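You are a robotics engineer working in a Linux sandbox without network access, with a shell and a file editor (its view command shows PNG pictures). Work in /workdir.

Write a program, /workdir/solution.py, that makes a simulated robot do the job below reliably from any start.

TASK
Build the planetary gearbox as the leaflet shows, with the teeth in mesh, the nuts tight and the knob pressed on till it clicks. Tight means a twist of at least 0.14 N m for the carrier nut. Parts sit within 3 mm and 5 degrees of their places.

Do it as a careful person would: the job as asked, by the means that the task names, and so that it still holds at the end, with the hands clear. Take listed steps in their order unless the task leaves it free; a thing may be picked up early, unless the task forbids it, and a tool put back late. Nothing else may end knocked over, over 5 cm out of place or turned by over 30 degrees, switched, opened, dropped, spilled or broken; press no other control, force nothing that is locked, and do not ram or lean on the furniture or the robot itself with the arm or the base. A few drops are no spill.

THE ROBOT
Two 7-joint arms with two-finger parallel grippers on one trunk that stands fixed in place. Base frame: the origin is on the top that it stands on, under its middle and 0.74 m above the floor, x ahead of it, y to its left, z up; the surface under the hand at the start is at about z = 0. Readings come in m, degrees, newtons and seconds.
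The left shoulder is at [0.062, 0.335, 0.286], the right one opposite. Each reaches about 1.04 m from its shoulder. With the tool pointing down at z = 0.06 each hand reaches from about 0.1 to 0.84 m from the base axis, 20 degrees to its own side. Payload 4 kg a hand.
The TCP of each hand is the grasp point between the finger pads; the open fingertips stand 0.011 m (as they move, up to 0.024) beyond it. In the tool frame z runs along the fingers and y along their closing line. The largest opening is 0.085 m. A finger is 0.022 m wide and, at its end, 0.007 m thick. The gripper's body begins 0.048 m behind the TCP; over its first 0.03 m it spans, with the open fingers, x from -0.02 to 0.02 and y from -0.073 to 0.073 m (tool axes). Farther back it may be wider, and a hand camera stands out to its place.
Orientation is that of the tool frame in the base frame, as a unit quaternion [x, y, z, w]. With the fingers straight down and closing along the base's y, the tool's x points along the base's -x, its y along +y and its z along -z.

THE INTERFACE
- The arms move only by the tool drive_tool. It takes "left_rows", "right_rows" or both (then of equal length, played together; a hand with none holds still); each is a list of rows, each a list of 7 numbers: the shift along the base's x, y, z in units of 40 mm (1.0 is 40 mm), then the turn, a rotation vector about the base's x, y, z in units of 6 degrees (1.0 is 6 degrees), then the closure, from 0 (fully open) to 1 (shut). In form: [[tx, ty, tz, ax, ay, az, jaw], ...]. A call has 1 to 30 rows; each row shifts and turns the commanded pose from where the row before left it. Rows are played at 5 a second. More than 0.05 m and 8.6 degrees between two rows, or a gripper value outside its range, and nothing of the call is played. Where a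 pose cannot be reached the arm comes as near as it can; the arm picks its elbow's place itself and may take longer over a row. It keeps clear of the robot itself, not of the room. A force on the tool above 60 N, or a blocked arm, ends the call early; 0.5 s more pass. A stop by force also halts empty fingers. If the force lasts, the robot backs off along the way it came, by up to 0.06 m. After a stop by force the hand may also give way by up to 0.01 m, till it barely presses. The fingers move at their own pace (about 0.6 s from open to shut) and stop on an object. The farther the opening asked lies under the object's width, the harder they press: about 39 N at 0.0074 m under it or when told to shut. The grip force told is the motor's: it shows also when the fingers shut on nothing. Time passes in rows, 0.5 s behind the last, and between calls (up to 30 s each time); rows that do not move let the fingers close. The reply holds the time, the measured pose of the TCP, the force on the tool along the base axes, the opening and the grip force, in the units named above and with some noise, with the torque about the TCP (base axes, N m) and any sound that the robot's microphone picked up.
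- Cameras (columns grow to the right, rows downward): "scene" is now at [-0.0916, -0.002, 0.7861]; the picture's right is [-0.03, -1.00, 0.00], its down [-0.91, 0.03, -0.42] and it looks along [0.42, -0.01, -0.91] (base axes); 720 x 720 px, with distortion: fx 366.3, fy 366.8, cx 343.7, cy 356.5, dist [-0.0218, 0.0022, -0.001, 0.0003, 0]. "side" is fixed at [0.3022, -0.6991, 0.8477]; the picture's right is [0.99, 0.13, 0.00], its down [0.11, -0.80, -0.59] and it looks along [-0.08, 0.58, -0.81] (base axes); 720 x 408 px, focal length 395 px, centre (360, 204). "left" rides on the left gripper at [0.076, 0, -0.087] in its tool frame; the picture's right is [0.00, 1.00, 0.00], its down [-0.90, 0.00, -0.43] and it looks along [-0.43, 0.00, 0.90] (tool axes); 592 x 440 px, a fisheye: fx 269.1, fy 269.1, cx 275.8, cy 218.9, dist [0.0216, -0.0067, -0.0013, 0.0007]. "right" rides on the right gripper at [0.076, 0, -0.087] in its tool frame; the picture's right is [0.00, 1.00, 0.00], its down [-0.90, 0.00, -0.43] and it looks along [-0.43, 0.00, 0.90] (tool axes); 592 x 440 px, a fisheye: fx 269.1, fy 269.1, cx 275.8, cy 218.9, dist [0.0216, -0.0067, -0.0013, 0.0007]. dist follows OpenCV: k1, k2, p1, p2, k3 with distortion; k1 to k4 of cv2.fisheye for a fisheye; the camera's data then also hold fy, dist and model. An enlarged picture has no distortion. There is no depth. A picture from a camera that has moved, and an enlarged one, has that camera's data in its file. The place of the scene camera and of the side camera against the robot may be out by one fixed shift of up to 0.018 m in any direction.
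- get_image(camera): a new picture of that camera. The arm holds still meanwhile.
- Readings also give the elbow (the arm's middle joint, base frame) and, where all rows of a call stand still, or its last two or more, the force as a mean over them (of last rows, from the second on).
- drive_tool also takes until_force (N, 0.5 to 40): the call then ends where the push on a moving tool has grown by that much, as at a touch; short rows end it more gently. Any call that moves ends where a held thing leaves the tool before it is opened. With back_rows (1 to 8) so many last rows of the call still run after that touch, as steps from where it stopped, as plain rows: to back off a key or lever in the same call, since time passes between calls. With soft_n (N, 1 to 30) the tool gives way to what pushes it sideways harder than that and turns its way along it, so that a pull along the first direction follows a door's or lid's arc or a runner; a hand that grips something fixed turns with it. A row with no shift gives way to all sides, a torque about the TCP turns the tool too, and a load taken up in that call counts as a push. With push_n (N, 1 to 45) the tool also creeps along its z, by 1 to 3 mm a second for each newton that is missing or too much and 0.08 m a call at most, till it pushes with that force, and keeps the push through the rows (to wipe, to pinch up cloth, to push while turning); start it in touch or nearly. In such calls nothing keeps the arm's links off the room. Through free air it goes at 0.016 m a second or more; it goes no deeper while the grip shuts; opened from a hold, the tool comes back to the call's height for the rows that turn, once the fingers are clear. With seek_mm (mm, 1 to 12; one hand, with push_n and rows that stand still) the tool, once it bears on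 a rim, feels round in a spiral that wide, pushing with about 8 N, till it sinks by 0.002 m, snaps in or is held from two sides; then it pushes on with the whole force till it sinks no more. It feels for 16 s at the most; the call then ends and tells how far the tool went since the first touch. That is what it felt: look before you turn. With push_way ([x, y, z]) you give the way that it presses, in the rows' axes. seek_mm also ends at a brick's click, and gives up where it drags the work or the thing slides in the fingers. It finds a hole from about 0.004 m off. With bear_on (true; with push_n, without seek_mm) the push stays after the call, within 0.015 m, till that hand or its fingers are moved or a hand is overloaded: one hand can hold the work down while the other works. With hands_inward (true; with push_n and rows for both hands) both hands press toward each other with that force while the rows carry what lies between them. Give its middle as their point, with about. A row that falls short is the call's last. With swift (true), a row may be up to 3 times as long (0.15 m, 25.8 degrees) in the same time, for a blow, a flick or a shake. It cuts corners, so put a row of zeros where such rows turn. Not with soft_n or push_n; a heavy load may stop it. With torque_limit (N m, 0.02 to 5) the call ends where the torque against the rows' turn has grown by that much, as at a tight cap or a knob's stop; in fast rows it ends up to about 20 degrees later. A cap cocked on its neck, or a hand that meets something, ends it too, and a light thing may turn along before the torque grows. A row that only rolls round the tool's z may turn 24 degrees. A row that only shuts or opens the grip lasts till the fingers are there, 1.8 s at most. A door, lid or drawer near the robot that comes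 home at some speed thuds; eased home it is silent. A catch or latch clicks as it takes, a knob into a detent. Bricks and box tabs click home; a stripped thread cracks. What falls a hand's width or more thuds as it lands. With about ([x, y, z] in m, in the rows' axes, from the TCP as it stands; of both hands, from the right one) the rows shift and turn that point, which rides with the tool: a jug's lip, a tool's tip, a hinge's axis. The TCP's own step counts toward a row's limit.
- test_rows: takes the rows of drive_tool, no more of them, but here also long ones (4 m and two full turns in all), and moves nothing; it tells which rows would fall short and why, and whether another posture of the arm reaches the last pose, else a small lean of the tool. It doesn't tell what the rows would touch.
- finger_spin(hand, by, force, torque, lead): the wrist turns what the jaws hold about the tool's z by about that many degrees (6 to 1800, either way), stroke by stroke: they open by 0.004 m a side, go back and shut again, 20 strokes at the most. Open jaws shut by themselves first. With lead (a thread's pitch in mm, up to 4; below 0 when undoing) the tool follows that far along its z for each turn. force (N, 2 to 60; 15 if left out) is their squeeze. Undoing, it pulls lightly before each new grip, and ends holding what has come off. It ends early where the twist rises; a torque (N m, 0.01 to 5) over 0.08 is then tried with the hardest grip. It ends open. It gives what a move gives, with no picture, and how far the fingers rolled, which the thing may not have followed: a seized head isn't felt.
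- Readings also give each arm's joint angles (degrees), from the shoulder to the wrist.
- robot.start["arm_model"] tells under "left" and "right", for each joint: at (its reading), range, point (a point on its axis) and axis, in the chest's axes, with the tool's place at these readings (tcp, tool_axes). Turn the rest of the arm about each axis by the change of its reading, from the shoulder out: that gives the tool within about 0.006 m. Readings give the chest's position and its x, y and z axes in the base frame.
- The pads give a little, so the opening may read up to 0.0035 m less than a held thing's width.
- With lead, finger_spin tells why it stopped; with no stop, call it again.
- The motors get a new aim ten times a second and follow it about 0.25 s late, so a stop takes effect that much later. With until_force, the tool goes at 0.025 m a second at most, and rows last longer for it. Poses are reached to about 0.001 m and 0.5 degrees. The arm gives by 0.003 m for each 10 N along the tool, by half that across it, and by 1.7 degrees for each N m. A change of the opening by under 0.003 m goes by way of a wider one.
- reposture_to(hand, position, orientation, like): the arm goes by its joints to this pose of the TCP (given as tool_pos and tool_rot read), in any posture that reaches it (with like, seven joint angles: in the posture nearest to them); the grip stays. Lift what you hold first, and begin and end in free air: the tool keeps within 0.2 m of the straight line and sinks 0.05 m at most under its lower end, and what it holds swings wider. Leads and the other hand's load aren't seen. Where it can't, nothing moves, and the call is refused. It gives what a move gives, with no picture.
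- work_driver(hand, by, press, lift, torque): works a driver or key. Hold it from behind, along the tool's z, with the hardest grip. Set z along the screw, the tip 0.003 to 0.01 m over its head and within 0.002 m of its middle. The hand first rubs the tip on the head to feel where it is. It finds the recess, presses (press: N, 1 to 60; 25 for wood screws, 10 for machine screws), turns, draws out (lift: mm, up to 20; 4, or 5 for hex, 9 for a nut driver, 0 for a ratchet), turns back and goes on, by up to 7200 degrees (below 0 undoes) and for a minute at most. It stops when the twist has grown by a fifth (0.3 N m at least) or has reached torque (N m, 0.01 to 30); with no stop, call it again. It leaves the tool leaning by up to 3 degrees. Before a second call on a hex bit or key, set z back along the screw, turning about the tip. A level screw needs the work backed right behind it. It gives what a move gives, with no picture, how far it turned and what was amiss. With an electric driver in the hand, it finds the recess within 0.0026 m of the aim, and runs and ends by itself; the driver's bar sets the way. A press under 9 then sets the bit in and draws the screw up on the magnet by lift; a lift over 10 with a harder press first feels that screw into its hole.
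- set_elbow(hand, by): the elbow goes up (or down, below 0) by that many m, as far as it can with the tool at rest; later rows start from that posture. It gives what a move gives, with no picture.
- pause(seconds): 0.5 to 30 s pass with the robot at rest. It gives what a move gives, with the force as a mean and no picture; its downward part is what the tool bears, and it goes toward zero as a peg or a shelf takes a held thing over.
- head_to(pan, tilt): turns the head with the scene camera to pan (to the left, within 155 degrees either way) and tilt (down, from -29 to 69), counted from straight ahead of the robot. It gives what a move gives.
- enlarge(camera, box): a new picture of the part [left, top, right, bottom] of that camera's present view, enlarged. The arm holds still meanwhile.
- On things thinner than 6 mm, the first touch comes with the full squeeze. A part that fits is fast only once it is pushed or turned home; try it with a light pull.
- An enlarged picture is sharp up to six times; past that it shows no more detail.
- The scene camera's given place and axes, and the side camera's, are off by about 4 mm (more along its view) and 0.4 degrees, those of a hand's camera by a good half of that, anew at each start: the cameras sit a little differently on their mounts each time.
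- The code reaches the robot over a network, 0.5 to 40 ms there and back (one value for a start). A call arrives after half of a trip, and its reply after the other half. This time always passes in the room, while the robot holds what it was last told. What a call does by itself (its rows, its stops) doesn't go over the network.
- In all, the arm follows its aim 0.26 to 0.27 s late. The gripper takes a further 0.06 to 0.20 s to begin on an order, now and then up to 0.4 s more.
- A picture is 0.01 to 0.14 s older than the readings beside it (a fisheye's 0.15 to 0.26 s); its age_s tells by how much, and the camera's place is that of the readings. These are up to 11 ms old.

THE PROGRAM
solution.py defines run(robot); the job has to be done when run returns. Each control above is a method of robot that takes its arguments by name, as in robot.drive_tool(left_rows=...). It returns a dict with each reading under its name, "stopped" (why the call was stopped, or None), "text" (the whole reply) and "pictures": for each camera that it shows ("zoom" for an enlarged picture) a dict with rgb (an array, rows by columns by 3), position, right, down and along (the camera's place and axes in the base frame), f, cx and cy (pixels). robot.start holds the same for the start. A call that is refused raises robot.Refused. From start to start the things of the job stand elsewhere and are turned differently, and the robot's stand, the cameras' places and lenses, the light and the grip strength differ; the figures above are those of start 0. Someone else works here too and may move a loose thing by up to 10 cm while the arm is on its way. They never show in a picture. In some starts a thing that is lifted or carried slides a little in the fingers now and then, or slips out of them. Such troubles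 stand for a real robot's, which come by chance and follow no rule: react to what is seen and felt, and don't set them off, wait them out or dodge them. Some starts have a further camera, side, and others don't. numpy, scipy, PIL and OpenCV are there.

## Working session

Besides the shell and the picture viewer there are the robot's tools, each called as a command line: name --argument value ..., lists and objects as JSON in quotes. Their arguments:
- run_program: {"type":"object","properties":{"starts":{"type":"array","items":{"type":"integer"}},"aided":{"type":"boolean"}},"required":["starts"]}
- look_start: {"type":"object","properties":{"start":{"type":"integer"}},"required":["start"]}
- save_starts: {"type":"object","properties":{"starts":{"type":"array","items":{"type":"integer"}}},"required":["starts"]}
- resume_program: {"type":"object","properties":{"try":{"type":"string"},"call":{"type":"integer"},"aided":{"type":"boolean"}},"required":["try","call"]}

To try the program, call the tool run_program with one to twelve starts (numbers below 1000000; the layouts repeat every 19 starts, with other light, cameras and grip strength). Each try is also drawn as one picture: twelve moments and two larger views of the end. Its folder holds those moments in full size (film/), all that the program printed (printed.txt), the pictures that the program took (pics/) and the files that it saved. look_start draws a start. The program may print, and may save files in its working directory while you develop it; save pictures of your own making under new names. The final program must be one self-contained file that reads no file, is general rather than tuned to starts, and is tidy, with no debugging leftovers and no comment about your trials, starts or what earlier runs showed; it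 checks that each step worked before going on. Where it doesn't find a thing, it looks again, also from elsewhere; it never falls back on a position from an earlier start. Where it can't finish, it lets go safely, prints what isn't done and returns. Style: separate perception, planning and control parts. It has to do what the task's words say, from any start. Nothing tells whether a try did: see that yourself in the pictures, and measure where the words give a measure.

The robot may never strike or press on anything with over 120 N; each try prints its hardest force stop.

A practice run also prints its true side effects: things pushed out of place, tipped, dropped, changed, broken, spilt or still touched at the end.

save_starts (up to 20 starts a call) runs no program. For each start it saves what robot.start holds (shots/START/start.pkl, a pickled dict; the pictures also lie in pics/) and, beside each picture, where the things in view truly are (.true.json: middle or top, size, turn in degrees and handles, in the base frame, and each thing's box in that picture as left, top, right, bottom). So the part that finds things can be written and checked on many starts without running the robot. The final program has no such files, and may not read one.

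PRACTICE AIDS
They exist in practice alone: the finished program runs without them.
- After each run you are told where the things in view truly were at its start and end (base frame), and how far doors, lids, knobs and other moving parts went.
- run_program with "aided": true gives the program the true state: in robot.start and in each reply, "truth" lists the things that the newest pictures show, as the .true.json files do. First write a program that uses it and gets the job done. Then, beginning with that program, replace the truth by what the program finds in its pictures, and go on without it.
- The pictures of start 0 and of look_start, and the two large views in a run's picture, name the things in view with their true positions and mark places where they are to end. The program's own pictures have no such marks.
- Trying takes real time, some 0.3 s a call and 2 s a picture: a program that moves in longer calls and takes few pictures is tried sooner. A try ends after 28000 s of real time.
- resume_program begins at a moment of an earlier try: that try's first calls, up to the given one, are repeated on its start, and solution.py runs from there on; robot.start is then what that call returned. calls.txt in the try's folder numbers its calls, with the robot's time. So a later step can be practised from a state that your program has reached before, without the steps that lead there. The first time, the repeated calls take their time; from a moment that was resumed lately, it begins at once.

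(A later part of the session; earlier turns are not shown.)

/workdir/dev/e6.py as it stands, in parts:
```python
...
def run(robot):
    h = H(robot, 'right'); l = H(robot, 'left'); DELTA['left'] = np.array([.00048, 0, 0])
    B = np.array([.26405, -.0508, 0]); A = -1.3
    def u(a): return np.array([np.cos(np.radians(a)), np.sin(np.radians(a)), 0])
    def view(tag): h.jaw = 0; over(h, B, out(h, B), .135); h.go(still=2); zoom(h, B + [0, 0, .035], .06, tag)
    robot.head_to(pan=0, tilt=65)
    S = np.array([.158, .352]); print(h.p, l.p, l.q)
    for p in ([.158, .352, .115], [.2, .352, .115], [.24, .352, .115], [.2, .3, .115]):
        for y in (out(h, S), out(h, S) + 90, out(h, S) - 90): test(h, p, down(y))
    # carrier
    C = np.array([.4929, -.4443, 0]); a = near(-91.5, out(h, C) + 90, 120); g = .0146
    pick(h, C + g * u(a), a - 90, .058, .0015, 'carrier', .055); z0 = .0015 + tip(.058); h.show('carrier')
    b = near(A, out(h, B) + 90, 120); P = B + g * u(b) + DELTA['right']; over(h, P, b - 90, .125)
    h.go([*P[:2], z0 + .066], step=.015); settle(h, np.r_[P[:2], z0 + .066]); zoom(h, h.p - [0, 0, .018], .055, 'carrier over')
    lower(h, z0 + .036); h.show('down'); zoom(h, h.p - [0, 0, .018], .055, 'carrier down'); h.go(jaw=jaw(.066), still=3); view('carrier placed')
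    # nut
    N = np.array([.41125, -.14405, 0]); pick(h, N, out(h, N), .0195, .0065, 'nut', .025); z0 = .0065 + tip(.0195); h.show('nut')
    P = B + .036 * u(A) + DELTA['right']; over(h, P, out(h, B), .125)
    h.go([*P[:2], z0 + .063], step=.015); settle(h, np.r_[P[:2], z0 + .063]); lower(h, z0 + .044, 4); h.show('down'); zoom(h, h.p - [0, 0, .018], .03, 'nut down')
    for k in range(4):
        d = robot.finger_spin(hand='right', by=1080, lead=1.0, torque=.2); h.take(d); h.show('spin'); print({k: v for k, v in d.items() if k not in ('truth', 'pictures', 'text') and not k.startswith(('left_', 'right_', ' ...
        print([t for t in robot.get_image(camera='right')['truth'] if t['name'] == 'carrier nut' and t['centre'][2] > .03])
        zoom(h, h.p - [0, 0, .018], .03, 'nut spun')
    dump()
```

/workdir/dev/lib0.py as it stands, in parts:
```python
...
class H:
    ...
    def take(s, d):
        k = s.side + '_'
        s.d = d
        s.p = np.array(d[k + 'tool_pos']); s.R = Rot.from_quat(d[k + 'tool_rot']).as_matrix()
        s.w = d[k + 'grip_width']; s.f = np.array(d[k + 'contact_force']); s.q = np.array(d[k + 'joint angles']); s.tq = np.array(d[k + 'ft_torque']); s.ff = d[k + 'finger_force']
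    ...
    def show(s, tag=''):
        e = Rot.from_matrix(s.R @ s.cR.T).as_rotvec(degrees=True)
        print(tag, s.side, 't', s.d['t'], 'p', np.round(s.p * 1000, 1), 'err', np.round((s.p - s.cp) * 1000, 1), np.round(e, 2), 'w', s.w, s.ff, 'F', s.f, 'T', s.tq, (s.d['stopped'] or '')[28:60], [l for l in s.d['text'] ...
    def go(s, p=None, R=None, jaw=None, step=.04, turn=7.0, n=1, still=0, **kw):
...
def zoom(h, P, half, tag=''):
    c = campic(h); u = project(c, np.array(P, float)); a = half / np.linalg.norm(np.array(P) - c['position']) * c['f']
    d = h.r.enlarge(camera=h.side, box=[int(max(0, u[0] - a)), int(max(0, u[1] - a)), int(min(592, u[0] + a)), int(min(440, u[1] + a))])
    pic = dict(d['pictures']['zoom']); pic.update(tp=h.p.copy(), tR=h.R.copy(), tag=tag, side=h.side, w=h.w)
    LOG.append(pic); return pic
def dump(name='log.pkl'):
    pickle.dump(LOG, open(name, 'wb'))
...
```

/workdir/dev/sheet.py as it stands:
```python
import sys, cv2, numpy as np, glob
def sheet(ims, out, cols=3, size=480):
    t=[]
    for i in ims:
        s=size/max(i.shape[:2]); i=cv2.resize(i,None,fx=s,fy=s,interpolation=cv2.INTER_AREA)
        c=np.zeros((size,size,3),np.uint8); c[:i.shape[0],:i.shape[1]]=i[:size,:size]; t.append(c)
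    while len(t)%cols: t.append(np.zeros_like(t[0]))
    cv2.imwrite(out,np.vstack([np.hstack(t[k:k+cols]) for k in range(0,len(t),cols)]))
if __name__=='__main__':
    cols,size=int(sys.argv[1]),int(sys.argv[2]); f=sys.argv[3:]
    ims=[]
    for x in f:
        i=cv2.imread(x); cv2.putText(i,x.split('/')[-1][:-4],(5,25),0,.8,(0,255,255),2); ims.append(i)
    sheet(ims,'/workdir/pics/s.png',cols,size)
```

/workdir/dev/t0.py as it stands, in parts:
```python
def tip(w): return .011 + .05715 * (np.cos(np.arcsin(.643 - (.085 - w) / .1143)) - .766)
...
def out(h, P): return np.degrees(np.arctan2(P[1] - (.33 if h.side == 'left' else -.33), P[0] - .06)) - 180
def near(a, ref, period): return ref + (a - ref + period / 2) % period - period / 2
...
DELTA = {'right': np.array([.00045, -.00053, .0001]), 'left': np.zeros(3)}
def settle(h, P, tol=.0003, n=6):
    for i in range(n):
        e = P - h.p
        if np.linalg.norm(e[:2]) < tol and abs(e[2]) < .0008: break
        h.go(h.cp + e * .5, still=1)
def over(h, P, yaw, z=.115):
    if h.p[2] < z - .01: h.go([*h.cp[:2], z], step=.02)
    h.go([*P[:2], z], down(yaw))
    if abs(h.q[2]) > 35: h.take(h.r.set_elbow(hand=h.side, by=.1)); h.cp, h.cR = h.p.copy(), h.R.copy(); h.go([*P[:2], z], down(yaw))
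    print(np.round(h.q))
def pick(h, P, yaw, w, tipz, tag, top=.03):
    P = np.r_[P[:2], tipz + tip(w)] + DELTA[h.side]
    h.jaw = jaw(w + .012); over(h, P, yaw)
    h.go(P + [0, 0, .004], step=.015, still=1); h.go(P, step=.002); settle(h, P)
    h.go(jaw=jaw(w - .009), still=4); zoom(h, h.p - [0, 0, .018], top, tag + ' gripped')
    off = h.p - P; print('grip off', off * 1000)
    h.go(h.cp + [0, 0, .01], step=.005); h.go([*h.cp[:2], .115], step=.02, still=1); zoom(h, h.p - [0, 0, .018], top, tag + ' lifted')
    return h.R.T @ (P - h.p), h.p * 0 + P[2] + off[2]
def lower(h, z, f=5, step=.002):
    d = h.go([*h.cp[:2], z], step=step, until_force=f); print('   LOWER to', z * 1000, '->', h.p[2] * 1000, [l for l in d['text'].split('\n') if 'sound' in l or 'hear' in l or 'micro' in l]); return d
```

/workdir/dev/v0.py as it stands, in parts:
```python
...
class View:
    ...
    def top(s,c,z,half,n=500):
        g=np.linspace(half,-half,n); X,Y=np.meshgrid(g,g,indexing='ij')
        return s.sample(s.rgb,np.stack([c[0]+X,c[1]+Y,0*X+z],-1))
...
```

resume_program --try "007_start0" --call 238 --aided true

```text
start 0: the program ran to its end; ended at 717 s after 80 calls; force stops 0; side effects: gb spider is still touched; picture: runs/009_start0/film.png
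truly, at the start (base frame, m): gearbox base middle [0.264, -0.051, 0.03], turned -91.0 degrees; ring gear middle [0.19, 0.18, 0.008], turned -95.0 degrees; ball bearing middle [0.225, -0.173, 0.016], turned -81.0 degrees; ball bearing middle [0.232, -0.216, 0.016], turned -81.0 degrees; ball bearing middle [0.239, -0.26, 0.016], turned -81.0 degrees; ball bearing middle [0.247, -0.303, 0.016], turned -81.0 degrees; ball bearing middle [0.254, -0.346, 0.016], turned -81.0 degrees; sun gear middle [0.359, -0.224, 0.024], turned -119.0 degrees; planet gear middle [0.228, 0.344, 0.011], turned -177.0 degrees; planet gear middle [0.319, 0.274, 0.011], turned -137.0 degrees; planet gear middle [0.101, 0.023, 0.011], turned 125.0 degrees; planet carrier middle [0.493, -0.444, 0.006], turned 179.0 degrees; carrier nut middle [0.397, 0.037, 0.007], turned 179.0 degrees; carrier nut middle [0.406, -0.412, 0.007], turned -98.0 degrees; carrier nut middle [0.412, -0.145, 0.007], turned 40.0 degrees; drive knob middle [0.362, -0.352, 0.009], turned -5.0 degrees
truly, at the end (base frame, m): gearbox base middle [0.264, -0.051, 0.03], turned -91.0 degrees; ring gear middle [0.264, -0.051, 0.022], turned -95.0 degrees; ball bearing middle [0.247, -0.02, 0.019], turned -70.0 degrees; ball bearing middle [0.254, -0.347, 0.016], turned -81.0 degrees; sun gear middle [0.265, -0.052, 0.039], turned -78.0 degrees; planet gear middle [0.158, 0.352, 0.011], turned -175.0 degrees; planet gear middle [0.301, -0.052, 0.026], turned 153.0 degrees; planet gear middle [0.246, -0.082, 0.026], turned 150.0 degrees; planet carrier middle [0.301, -0.075, 0.067], turned 1.0 degrees; carrier nut middle [0.397, 0.037, 0.007], turned 179.0 degrees; carrier nut middle [0.406, -0.412, 0.007], turned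 -98.0 degrees; carrier nut middle [0.414, -0.15, 0.007], turned 43.0 degrees; drive knob middle [0.362, -0.352, 0.009], turned -5.0 degrees; bearing holder middle [0.239, -0.26, 0.009], turned -81.0 degrees; leaflet middle [0.578, -0.034, 0.133], turned -89.0 degrees
6  3.86886835]
carrier right t 413.3 p [ 490.5 -461.1  114.7] err [-1.5 -1.4 -0.3] [0. 0. 0.] w 0.0492 0.1 F [ 0.9  0.2 -0.5] T [ 0.05  0.   -0.03]  []
[ 35.  24. -22. 119.  14.  40.  23.]
SHORT ['t: 428.8', 'left_tool_pos: [0.29, 0.3998, 0.4597]', 'left_tool_rot: [0.996, 0.088, -0.001, -0.002]']
   LOWER to 56.93113164741513 -> 86.9 []
down right t 428.8 p [279.1 -51.5  86.9] err [0. 0. 0.] [0. 0. 0.] w 0.0496 1.6 F [-2.  -0.6  1.3] T [ 0.03  0.07 -0.02] ): the force on the tool changed []
[ 42.  20. -14. 119.   8.  41.  -8.]
[ 24.  27.  -5. 111.   4.  42.  -4.]
SHORT ['t: 444.1', 'left_tool_pos: [0.29, 0.3998, 0.4597]', 'left_tool_rot: [0.996, 0.088, -0.001, -0.002]']
SHORT ['t: 448.2', 'left_tool_pos: [0.2899, 0.3998, 0.4598]', 'left_tool_rot: [0.996, 0.088, -0.001, -0.002]']
grip off [2.3       0.88      5.4668755]
SHORT ['t: 456.0', 'left_tool_pos: [0.2901, 0.3998, 0.4597]', 'left_tool_rot: [0.996, 0.088, -0.001, -0.002]']
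nut right t 456.0 p [ 406.  -150.9   97.7] err [0. 0. 0.] [0. 0. 0.] w 0.0396 35.6 F [-0.3  0.3  0.4] T [-0.01 -0.01 -0.03]  []
[ 39.  24. -14. 116.   9.  41.  -4.]
SHORT ['t: 470.2', 'left_tool_pos: [0.29, 0.3998, 0.4597]', 'left_tool_rot: [0.996, 0.088, -0.001, -0.002]']
   LOWER to 74.7331245000605 -> 94.10000000000001 []
down right t 470.2 p [300.8 -52.2  94.1] err [0. 0. 0.] [0. 0. 0.] w 0.0396 35.7 F [-0.5  0.4  2. ] T [ 0.    0.1  -0.02] ): the force on the tool changed []
spin right t 536.1 p [300.  -51.2  91.4] err [-0.8  1.  -2.7] [ -0.51  -0.4  129.84] w 0.0589 0.0 F [0.3 0.1 0.9] T [ 0.04  0.01 -0.01]  []
{'stopped': None, 't': 536.1, 'fingers rolled': 950.0, 'strokes': 6} [  92.9   40.6   64.7  120.7  -49.    50.7 -175.6]
[]
spin right t 596.5 p [298.5 -51.7  89.6] err [-2.3  0.5 -4.5] [ -0.57  -0.27 129.96] w 0.0584 0.1 F [ 0.4 -0.1 -0.1] T [0.   0.01 0.  ]  []
{'stopped': None, 't': 596.5, 'fingers rolled': 720.0, 'strokes': 5} [  92.7   40.6   64.2  120.8  -49.1   50.3 -175.4]
[]
spin right t 656.7 p [298.2 -51.   86.6] err [-2.6  1.2 -7.5] [-1.0200e+00 -2.0000e-02  1.2996e+02] w 0.0584 0.0 F [ 0.2 -0.1 -0.3] T [-0.02  0.02  0.02]  []
{'stopped': None, 't': 656.7, 'fingers rolled': 720.0, 'strokes': 5} [  93.1   41.1   64.1  121.   -49.3   49.9 -175.8]
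[]
spin right t 716.9 p [298.6 -50.4  84.2] err [-2.2  1.8 -9.9] [ -1.09   0.75 129.84] w 0.0584 0.1 F [ 0.6 -0.1  0. ] T [-0.01 -0.02 -0.04]  []
{'stopped': None, 't': 716.9, 'fingers rolled': 720.0, 'strokes': 5} [  93.5   42.7   65.2  120.2  -50.    51.5 -175.5]
[]
```

```bash
cd /workdir; head -c 7000 runs/009_start0/printed.txt; ls runs/009_start0/pics
```

```text
[ 0.2644 -0.0508  0.126 ] [0.2901 0.3998 0.4597] [-14.9  -9.1   1.6  86.6   0.5 102.5   6.4]
[0.158 0.352 0.115] right hand would fall short: row 1 (row 1: the arm would meet the robot's body; short by 0.081 m and 5.0 degrees; no clear posture reaches the last pose from here)
[0.158 0.352 0.115] right hand would fall short: row 1 (row 1: the arm would meet the other arm; short by 0.114 m and 31.0 degrees; no clear posture reaches the last pose from here)
[0.158 0.352 0.115] right hand would fall short: row 1 (row 1: the arm would meet the robot's body; short by 0.048 m and 8.0 degrees; no clear posture reaches the last pose from here; it does with the tool turned by [24.0, 18.0, 0.0] degrees about the base axes)
[0.2   0.352 0.115] every row is in reach
[0.2   0.352 0.115] right hand would fall short: row 1 (row 1: the arm would meet the other arm; short by 0.054 m and 15.0 degrees; no clear posture reaches the last pose from here; it does with the tool turned by [12.0, 9.0, 0.0] degrees about the base axes)
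[0.2   0.352 0.115] every row is in reach
[0.24  0.352 0.115] every row is in reach
[0.24  0.352 0.115] every row is in reach
[0.24  0.352 0.115] every row is in reach
[0.2   0.3   0.115] every row is in reach
[0.2   0.3   0.115] right hand would fall short: row 1 (row 1: the arm would meet the other arm; short by 0.022 m and 7.0 degrees; no clear posture reaches the last pose from here; it does with the tool turned by [2.0, 15.0, 0.0] degrees about the base axes)
[0.2   0.3   0.115] every row is in reach
[-12.  32.   7. 102.  -5.  47.  20.]
grip off [ 0.03218345 -1.37500306  3.86886835]
carrier right t 413.3 p [ 490.5 -461.1  114.7] err [-1.5 -1.4 -0.3] [0. 0. 0.] w 0.0492 0.1 F [ 0.9  0.2 -0.5] T [ 0.05  0.   -0.03]  []
[ 35.  24. -22. 119.  14.  40.  23.]
SHORT ['t: 428.8', 'left_tool_pos: [0.29, 0.3998, 0.4597]', 'left_tool_rot: [0.996, 0.088, -0.001, -0.002]']
   LOWER to 56.93113164741513 -> 86.9 []
down right t 428.8 p [279.1 -51.5  86.9] err [0. 0. 0.] [0. 0. 0.] w 0.0496 1.6 F [-2.  -0.6  1.3] T [ 0.03  0.07 -0.02] ): the force on the tool changed []
[ 42.  20. -14. 119.   8.  41.  -8.]
[ 24.  27.  -5. 111.   4.  42.  -4.]
SHORT ['t: 444.1', 'left_tool_pos: [0.29, 0.3998, 0.4597]', 'left_tool_rot: [0.996, 0.088, -0.001, -0.002]']
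SHORT ['t: 448.2', 'left_tool_pos: [0.2899, 0.3998, 0.4598]', 'left_tool_rot: [0.996, 0.088, -0.001, -0.002]']
grip off [2.3       0.88      5.4668755]
SHORT ['t: 456.0', 'left_tool_pos: [0.2901, 0.3998, 0.4597]', 'left_tool_rot: [0.996, 0.088, -0.001, -0.002]']
nut right t 456.0 p [ 406.  -150.9   97.7] err [0. 0. 0.] [0. 0. 0.] w 0.0396 35.6 F [-0.3  0.3  0.4] T [-0.01 -0.01 -0.03]  []
[ 39.  24. -14. 116.   9.  41.  -4.]
SHORT ['t: 470.2', 'left_tool_pos: [0.29, 0.3998, 0.4597]', 'left_tool_rot: [0.996, 0.088, -0.001, -0.002]']
   LOWER to 74.7331245000605 -> 94.10000000000001 []
down right t 470.2 p [300.8 -52.2  94.1] err [0. 0. 0.] [0. 0. 0.] w 0.0396 35.7 F [-0.5  0.4  2. ] T [ 0.    0.1  -0.02] ): the force on the tool changed []
spin right t 536.1 p [300.  -51.2  91.4] err [-0.8  1.  -2.7] [ -0.51  -0.4  129.84] w 0.0589 0.0 F [0.3 0.1 0.9] T [ 0.04  0.01 -0.01]  []
{'stopped': None, 't': 536.1, 'fingers rolled': 950.0, 'strokes': 6} [  92.9   40.6   64.7  120.7  -49.    50.7 -175.6]
[]
spin right t 596.5 p [298.5 -51.7  89.6] err [-2.3  0.5 -4.5] [ -0.57  -0.27 129.96] w 0.0584 0.1 F [ 0.4 -0.1 -0.1] T [0.   0.01 0.  ]  []
{'stopped': None, 't': 596.5, 'fingers rolled': 720.0, 'strokes': 5} [  92.7   40.6   64.2  120.8  -49.1   50.3 -175.4]
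[]
spin right t 656.7 p [298.2 -51.   86.6] err [-2.6  1.2 -7.5] [-1.0200e+00 -2.0000e-02  1.2996e+02] w 0.0584 0.0 F [ 0.2 -0.1 -0.3] T [-0.02  0.02  0.02]  []
{'stopped': None, 't': 656.7, 'fingers rolled': 720.0, 'strokes': 5} [  93.1   41.1   64.1  121.   -49.3   49.9 -175.8]
[]
spin right t 716.9 p [298.6 -50.4  84.2] err [-2.2  1.8 -9.9] [ -1.09   0.75 129.84] w 0.0584 0.1 F [ 0.6 -0.1  0. ] T [-0.01 -0.02 -0.04]  []
{'stopped': None, 't': 716.9, 'fingers rolled': 720.0, 'strokes': 5} [  93.5   42.7   65.2  120.2  -50.    51.5 -175.5]
[]
303_zoom.json
303_zoom.png
306_zoom.json
306_zoom.png
315_zoom.json
315_zoom.png
317_zoom.json
317_zoom.png
323_zoom.json
323_zoom.png
334_zoom.json
334_zoom.png
338_zoom.json
338_zoom.png
349_zoom.json
349_zoom.png
352_right.json
352_right.png
353_zoom.json
353_zoom.png
356_right.json
356_right.png
357_zoom.json
357_zoom.png
360_right.json
360_right.png
361_zoom.json
361_zoom.png
364_right.json
364_right.png
365_zoom.json
365_zoom.png
```

View /workdir/runs/009_start0/film.png

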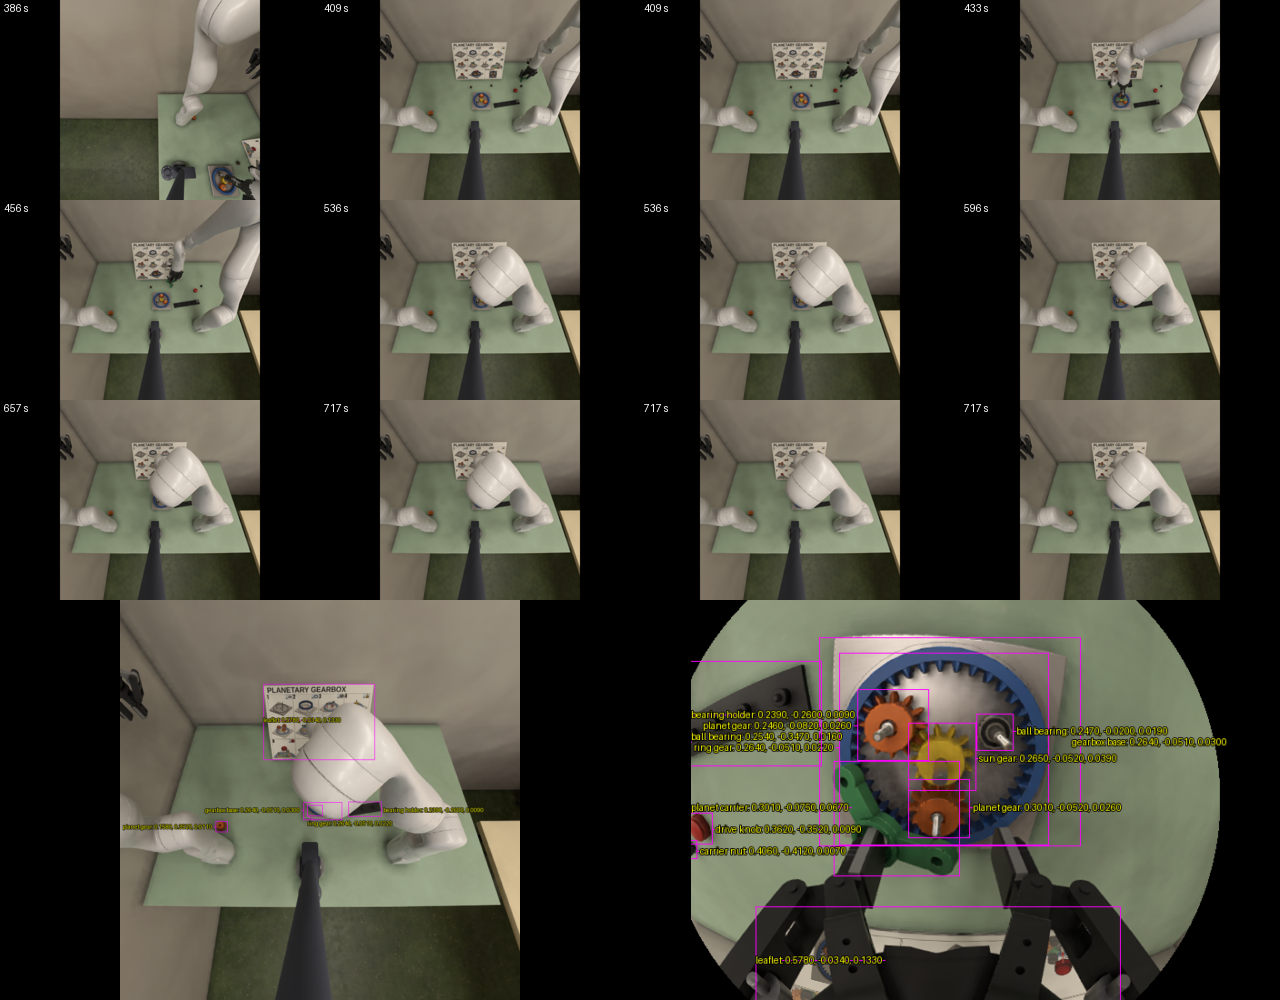

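```bash
cd /workdir; python dev/sheet.py 4 400 runs/009_start0/pics/{303,306,315,317,323,334,338,349}_zoom.png; python - <<'E'
import pickle,numpy as np,sys
sys.path.insert(0,'dev')
from v0 import *
L=pickle.load(open('runs/005_start0/log.pkl','rb'))
x=np.load('/tmp/x.npy'); print(x)
ims=[]
for p in L:
    if p['tag']=='carrier':
        v=View(p,x[5:]); im=v.top((.4929,-.4443),.007,.05,500).copy()
        for k in range(0,500,50): im[k,::4]=255; im[::4,k]=255
        ims.append(im)
cv2.imwrite('pics/a.png',np.hstack(ims)[...,::-1])
E
```

```text
[ 0.264 -0.051 -1.593  0.076  0.014  0.002  0.    -0.001 -0.     0.     0.005]
```

View /workdir/pics/s.png

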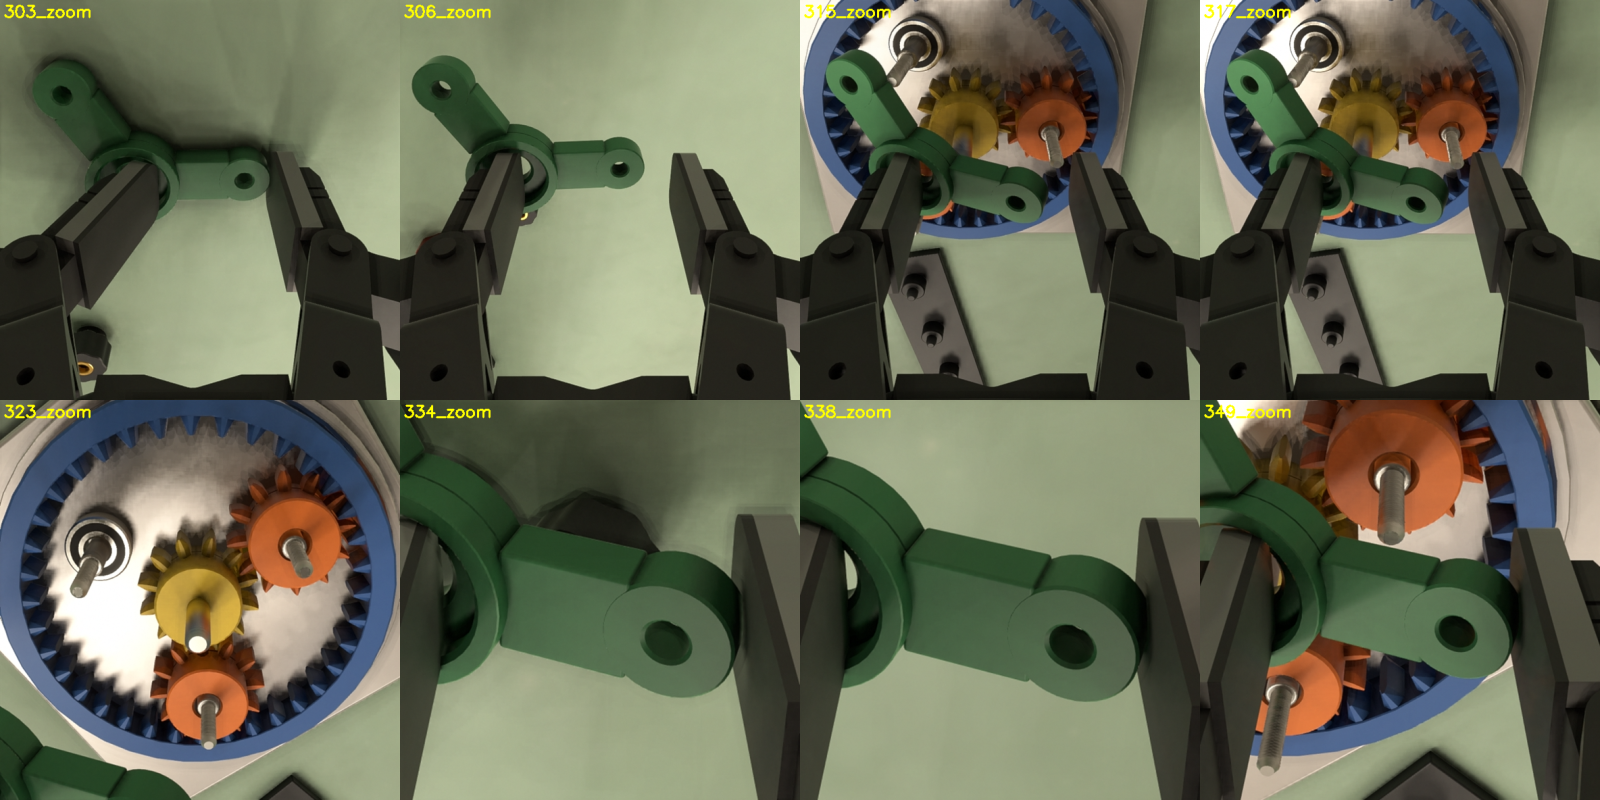

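View /workdir/pics/a.png

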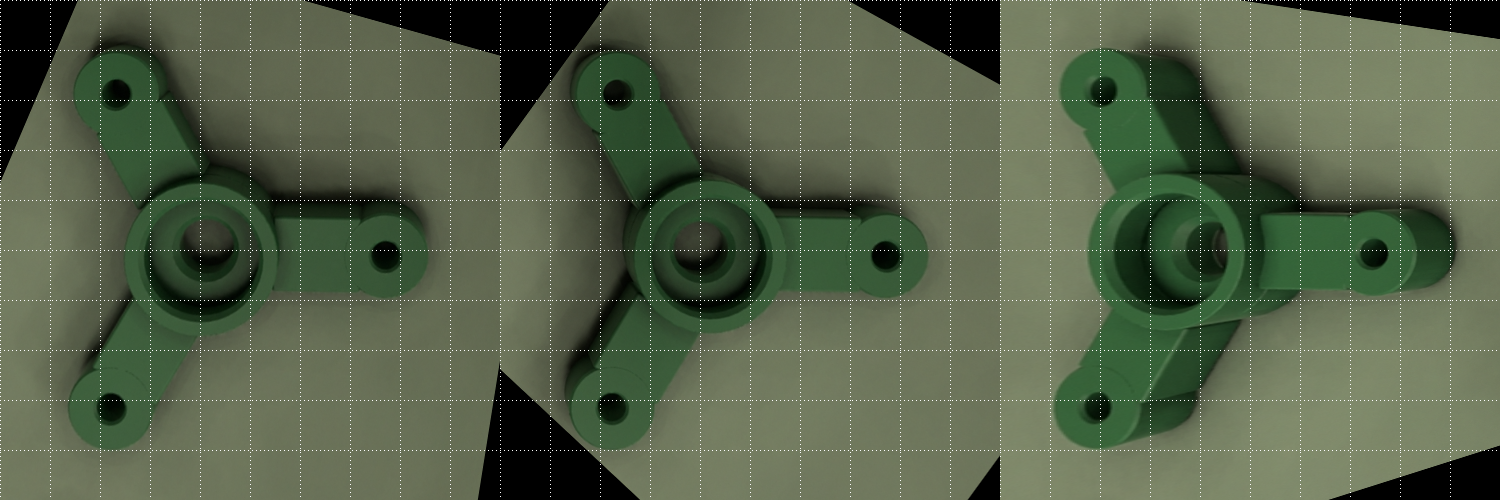

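```bash
cd /workdir; sed -i "s/if short: print('SHORT', d\['text'\].split('\\\\n')\[:3\])/if short and not d['stopped']: print('SHORT', [l for l in d['text'].split('\\\\n') if 'reach' in l])/" dev/lib0.py; grep -n SHORT dev/lib0.py
python - <<'E'
s=open('dev/e6.py').read()
s=s.replace("C = np.array([.4929, -.4443, 0]); a = near(-91.5,","C = np.array([.4923, -.4352, 0]); a = near(-91.0,")
i=s.index("    S = np.array([.158"); j=s.index("    # carrier")
s=s[:i]+s[j:]
s=s[:s.index("    # nut")]+"    dump()\n"
s=s.replace("h.show('down'); zoom(h, h.p - [0, 0, .018], .055, 'carrier down');","""h.show('down'); zoom(h, h.p - [0, 0, .018], .055, 'carrier down')
    if h.p[2] > z0 + .045:
        d = robot.drive_tool(right_rows=[[0] * 6 + [h.jaw]] * 3, push_n=8, seek_mm=3); h.take(d); h.cp = h.p.copy(); h.show('seek'); print([l for l in d['text'].split('\\n') if not l.startswith(('left_', 'right_', 'chest', 'head'))])
        lower(h, z0 + .036); h.show('down'); zoom(h, h.p - [0, 0, .018], .055, 'carrier down')
   """)
open('dev/e6.py','w').write(s)
E
cat dev/lib0.py dev/k0.py dev/t0.py dev/e6.py > solution.py; tail -12 solution.py
```

```text
37:        if short and not d['stopped']: print('SHORT', [l for l in d['text'].split('\n') if 'reach' in l])
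    robot.head_to(pan=0, tilt=65)
    # carrier
    C = np.array([.4923, -.4352, 0]); a = near(-91.0, out(h, C) + 90, 120); g = .0146
    pick(h, C + g * u(a), a - 90, .058, .0015, 'carrier', .055); z0 = .0015 + tip(.058); h.show('carrier')
    b = near(A, out(h, B) + 90, 120); P = B + g * u(b) + DELTA['right']; over(h, P, b - 90, .125)
    h.go([*P[:2], z0 + .066], step=.015); settle(h, np.r_[P[:2], z0 + .066]); zoom(h, h.p - [0, 0, .018], .055, 'carrier over')
    lower(h, z0 + .036); h.show('down'); zoom(h, h.p - [0, 0, .018], .055, 'carrier down')
    if h.p[2] > z0 + .045:
        d = robot.drive_tool(right_rows=[[0] * 6 + [h.jaw]] * 3, push_n=8, seek_mm=3); h.take(d); h.cp = h.p.copy(); h.show('seek'); print([l for l in d['text'].split('\n') if not l.startswith(('left_', 'right_', 'chest', 'head'))])
        lower(h, z0 + .036); h.show('down'); zoom(h, h.p - [0, 0, .018], .055, 'carrier down')
    h.go(jaw=jaw(.066), still=3); view('carrier placed')
    dump()
```

resume_program --try "007_start0" --call 238 --aided true

```text
start 0: the program ran to its end; ended at 451 s after 30 calls; force stops 0; side effects: none; picture: runs/010_start0/film.png
truly, at the start (base frame, m): gearbox base middle [0.264, -0.051, 0.03], turned -91.0 degrees; ring gear middle [0.19, 0.18, 0.008], turned -95.0 degrees; ball bearing middle [0.225, -0.173, 0.016], turned -81.0 degrees; ball bearing middle [0.232, -0.216, 0.016], turned -81.0 degrees; ball bearing middle [0.239, -0.26, 0.016], turned -81.0 degrees; ball bearing middle [0.247, -0.303, 0.016], turned -81.0 degrees; ball bearing middle [0.254, -0.346, 0.016], turned -81.0 degrees; sun gear middle [0.359, -0.224, 0.024], turned -119.0 degrees; planet gear middle [0.228, 0.344, 0.011], turned -177.0 degrees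; planet gear middle [0.319, 0.274, 0.011], turned -137.0 degrees; planet gear middle [0.101, 0.023, 0.011], turned 125.0 degrees; planet carrier middle [0.493, -0.444, 0.006], turned 179.0 degrees; carrier nut middle [0.397, 0.037, 0.007], turned 179.0 degrees; carrier nut middle [0.406, -0.412, 0.007], turned -98.0 degrees; carrier nut middle [0.412, -0.145, 0.007], turned 40.0 degrees; drive knob middle [0.362, -0.352, 0.009], turned -5.0 degrees
truly, at the end (base frame, m): gearbox base middle [0.263, -0.054, 0.03], turned -91.0 degrees; ring gear middle [0.263, -0.053, 0.022], turned -95.0 degrees; ball bearing middle [0.246, -0.022, 0.019], turned -71.0 degrees; ball bearing middle [0.254, -0.347, 0.016], turned -81.0 degrees; sun gear middle [0.264, -0.053, 0.039], turned -79.0 degrees; planet gear middle [0.158, 0.352, 0.011], turned -175.0 degrees; planet gear middle [0.3, -0.054, 0.026], turned 153.0 degrees; planet gear middle [0.245, -0.084, 0.026], turned 151.0 degrees; planet carrier middle [0.272, -0.054, 0.044], turned -92.0 degrees; carrier nut middle [0.397, 0.037, 0.007], turned 179.0 degrees; carrier nut middle [0.406, -0.412, 0.007], turned -98.0 degrees; carrier nut middle [0.412, -0.145, 0.007], turned 40.0 degrees; drive knob middle [0.362, -0.352, 0.009], turned -5.0 degrees; bearing holder middle [0.239, -0.26, 0.009], turned -81.0 degrees; leaflet middle [0.578, -0.034, 0.133], turned -89.0 degrees
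[-11.  32.   7. 102.  -5.  47.  20.]
grip off [ 0.10480513 -0.37222365 -0.13113165]
carrier right t 412.0 p [ 490.8 -452.   114.5] err [-1.5 -1.7 -0.5] [ 0.12  0.34 -0.03] w 0.0596 37.9 F [-0.7 -0.2 -0.2] T [-0.01  0.02  0.  ]  []
[ 36.  24. -20. 118.  13.  40.  24.]
   LOWER to 56.93113164741513 -> 79.39999999999999 []
down right t 422.9 p [279.4 -52.2  79.4] err [0. 0. 0.] [0. 0. 0.] w 0.0596 37.2 F [-0.3 -0.1  0.2] T [ 0.    0.01 -0.03] ): the force on the tool changed []
seek right t 442.5 p [277.8 -55.1  58.3] err [0. 0. 0.] [ 0.48 -0.17 -1.87] w 0.0596 37.6 F [-1.5  2.   7.8] T [0.15 0.03 0.18]  []
['t: 442.5', "right joints allow a turn about the tool's z of: [280.0, -210.0]", 'the right tool went since the first touch: [-0.0011, -0.0027, -0.0003]']
   LOWER to 56.93113164741513 -> 58.3 []
down right t 443.5 p [277.9 -55.2  58.3] err [0. 0. 0.] [0. 0. 0.] w 0.0596 37.5 F [0.  2.  0.4] T [ 0.04 -0.05  0.26] ): the force on the tool changed []
[ 43.  20. -13. 119.   6.  42.  -7.]
```

```bash
cd /workdir; tail -2 runs/010_start0/calls.txt; python dev/sheet.py 3 520 runs/010_start0/pics/*_zoom.png; python - <<'E'
import pickle,numpy as np,sys
sys.path.insert(0,'dev')
from v0 import *
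L=pickle.load(open('runs/010_start0/log.pkl','rb'))
x=np.load('/tmp/x.npy')
p=L[-1]; v=View(p,x[5:]); ims=[]
for z in (.060,.046):
    im=v.top((.263,-.053),z,.05,1000).copy()
    for k in range(0,1000,100): im[k,::4]=255; im[::4,k]=255
    ims.append(im)
cv2.imwrite('pics/a.png',np.hstack(ims)[...,::-1])
E
```

```text
267 451.4 s drive_tool
268 451.4 s enlarge
```

View /workdir/pics/s.png

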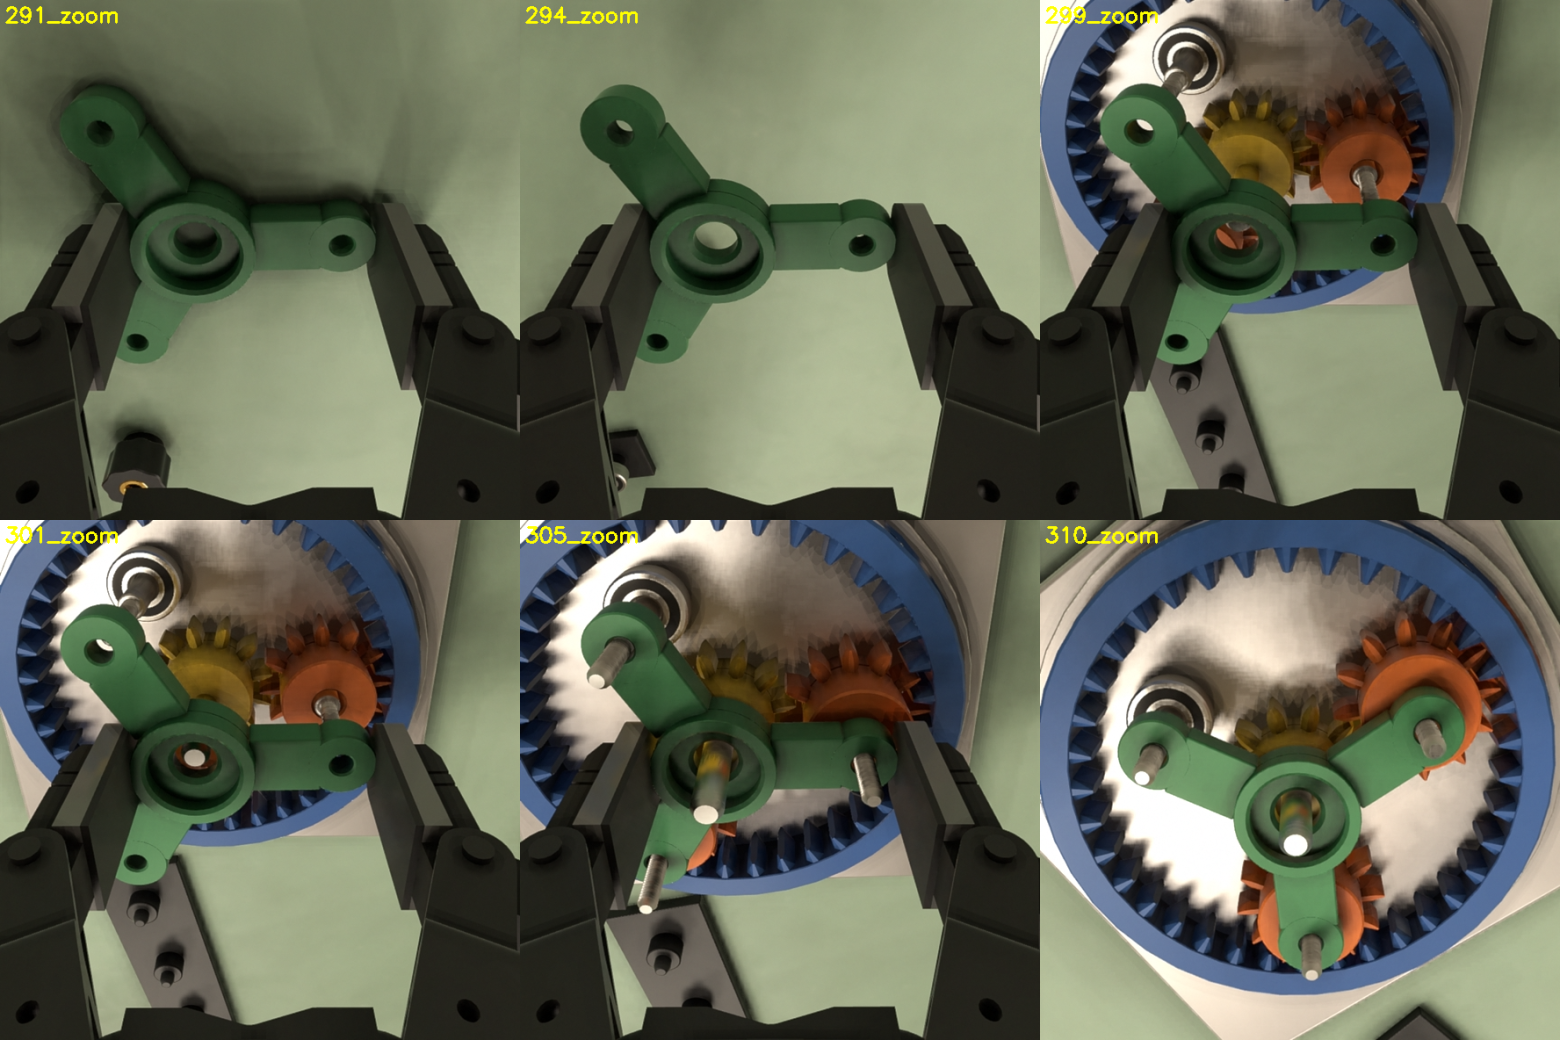

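View /workdir/pics/a.png

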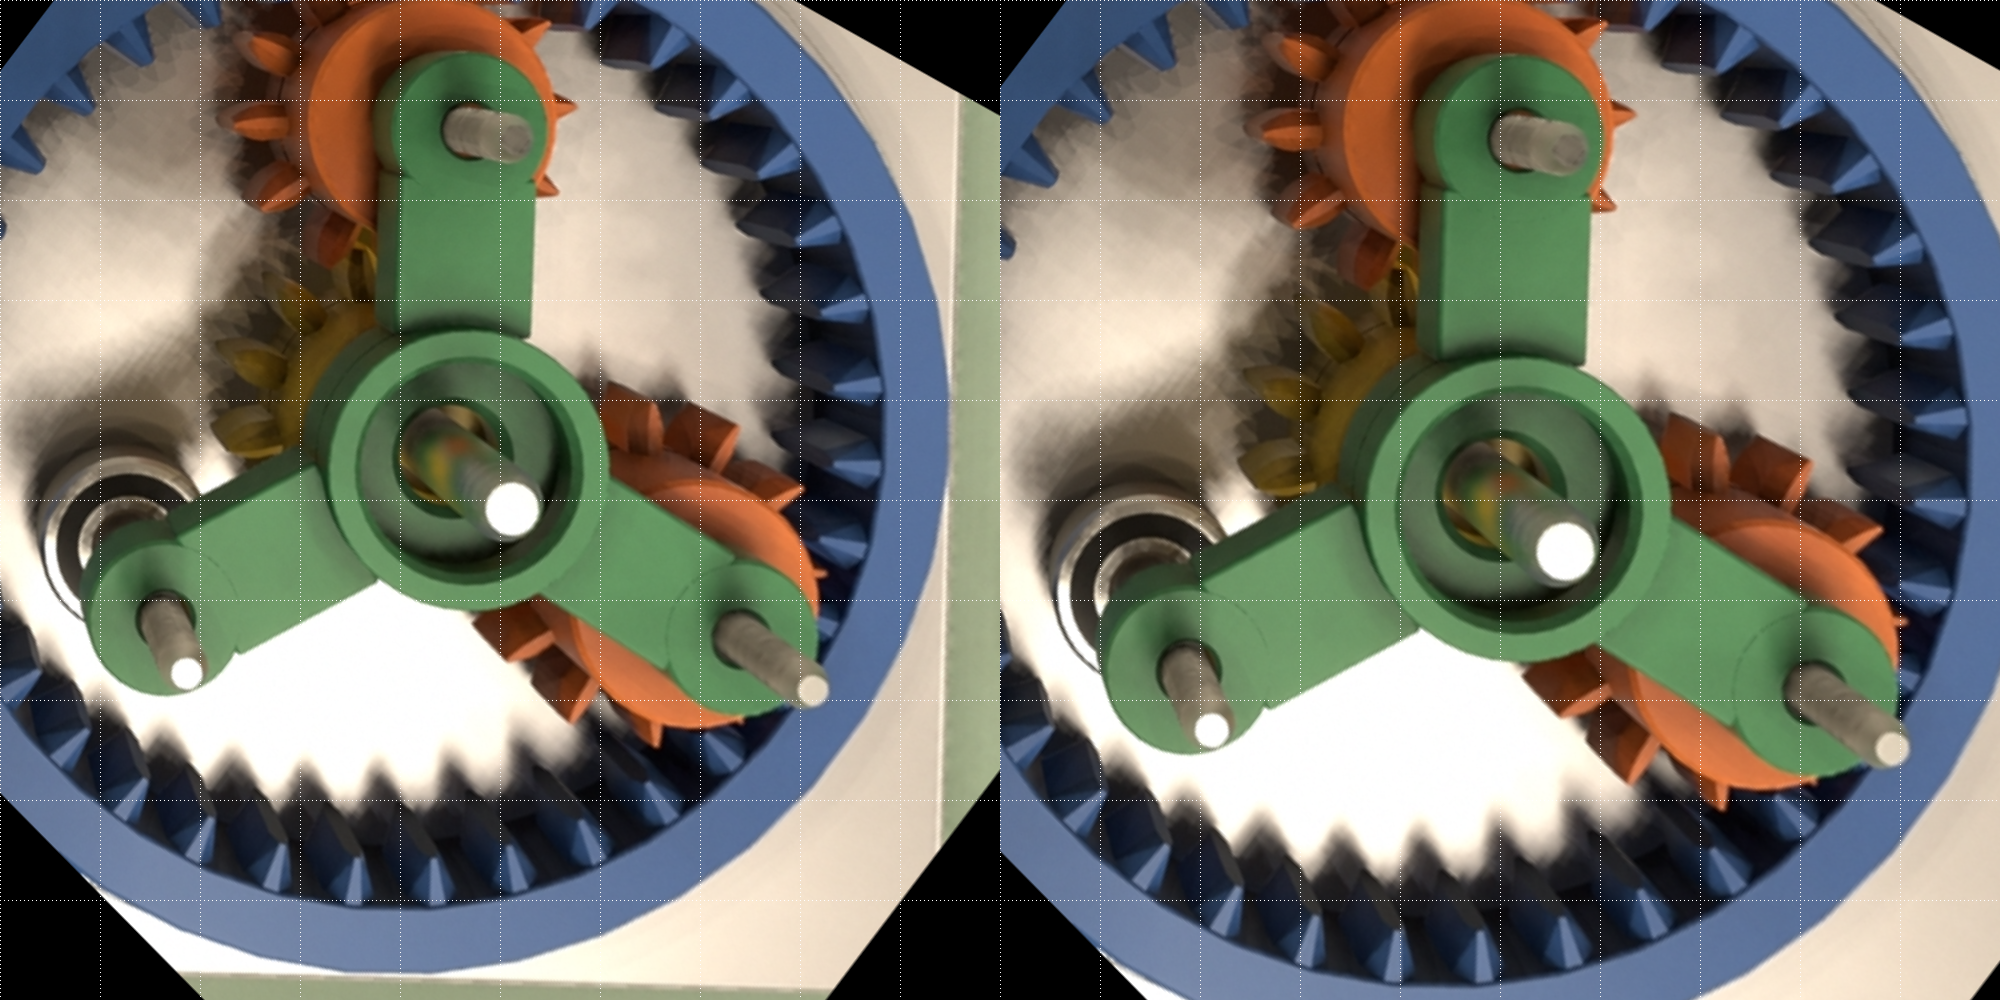

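```bash
cd /workdir; cat > dev/e7.py <<'E'
def extra(d): return [l for l in d['text'].split('\n') if not l.startswith(('left_', 'right_', 'chest', 'head', 't:', 'truth'))]
def run(robot):
    h = H(robot, 'right')
    B = np.array([.2629, -.0534, 0]); A = -1.4
    def u(a): return np.array([np.cos(np.radians(a)), np.sin(np.radians(a)), 0])
    def view(tag): h.jaw = 0; over(h, B, out(h, B), .135); h.go(still=2); zoom(h, B + [0, 0, .035], .06, tag)
    N = np.array([.41125, -.14405, 0]); pick(h, N, out(h, N), .0195, .0065, 'nut', .025); z0 = .0065 + tip(.0195); h.show('nut')
    P = B + .036 * u(A) + DELTA['right']; over(h, P, out(h, B), .125)
    h.go([*P[:2], z0 + .063], step=.015); settle(h, np.r_[P[:2], z0 + .063]); lower(h, z0 + .044, 4); h.show('down'); print('foot', h.p[2] - z0); zoom(h, h.p - [0, 0, .018], .03, 'nut down')
    for k in range(5):
        d = robot.finger_spin(hand='right', by=1440, lead=1.0, torque=.2); h.take(d); h.show('spin'); print(extra(d), h.q)
        print([(t['centre'], t.get('yaw'), t.get('turn')) for t in robot.get_image(camera='right')['truth'] if t['name'] == 'carrier nut' and t['centre'][2] > .03])
        zoom(h, h.p - [0, 0, .018], .03, 'nut spun')
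        if 'twist' in d['text']: break
    dump()
E
cat dev/lib0.py dev/k0.py dev/t0.py dev/e7.py > solution.py; cat shots/0/pics/*scene.true.json | head -c 900
```

```text
{"time_s": 0.0, "things": [{"name": "gearbox base", "centre": [0.264, -0.051, 0.03], "size": [0.152, 0.152, 0.06], "yaw": -91.0, "tilt": 0, "foot_top_z": [0.0, 0.06], "box": [326, 329, 395, 392]}, {"name": "ring gear", "centre": [0.19, 0.18, 0.008], "size": [0.132, 0.132, 0.015], "yaw": -95.0, "tilt": 0, "foot_top_z": [0.0, 0.015], "box": [226, 364, 287, 423]}, {"name": "ball bearing", "centre": [0.225, -0.173, 0.016], "size": [0.022, 0.022, 0.007], "yaw": -81.0, "tilt": 0, "foot_top_z": [0.012, 0.019], "box": [410, 368, 419, 378]}, {"name": "ball bearing", "centre": [0.232, -0.216, 0.016], "size": [0.022, 0.022, 0.007], "yaw": -81.0, "tilt": 0, "foot_top_z": [0.012, 0.019], "box": [428, 364, 439, 374]}, {"name": "ball bearing", "centre": [0.239, -0.26, 0.016], "size": [0.022, 0.022, 0.007], "yaw": -81.0, "tilt": 0, "foot_top_z": [0.012, 0.019], "box": [447, 361, 457, 371]}, {"name": "ba
```

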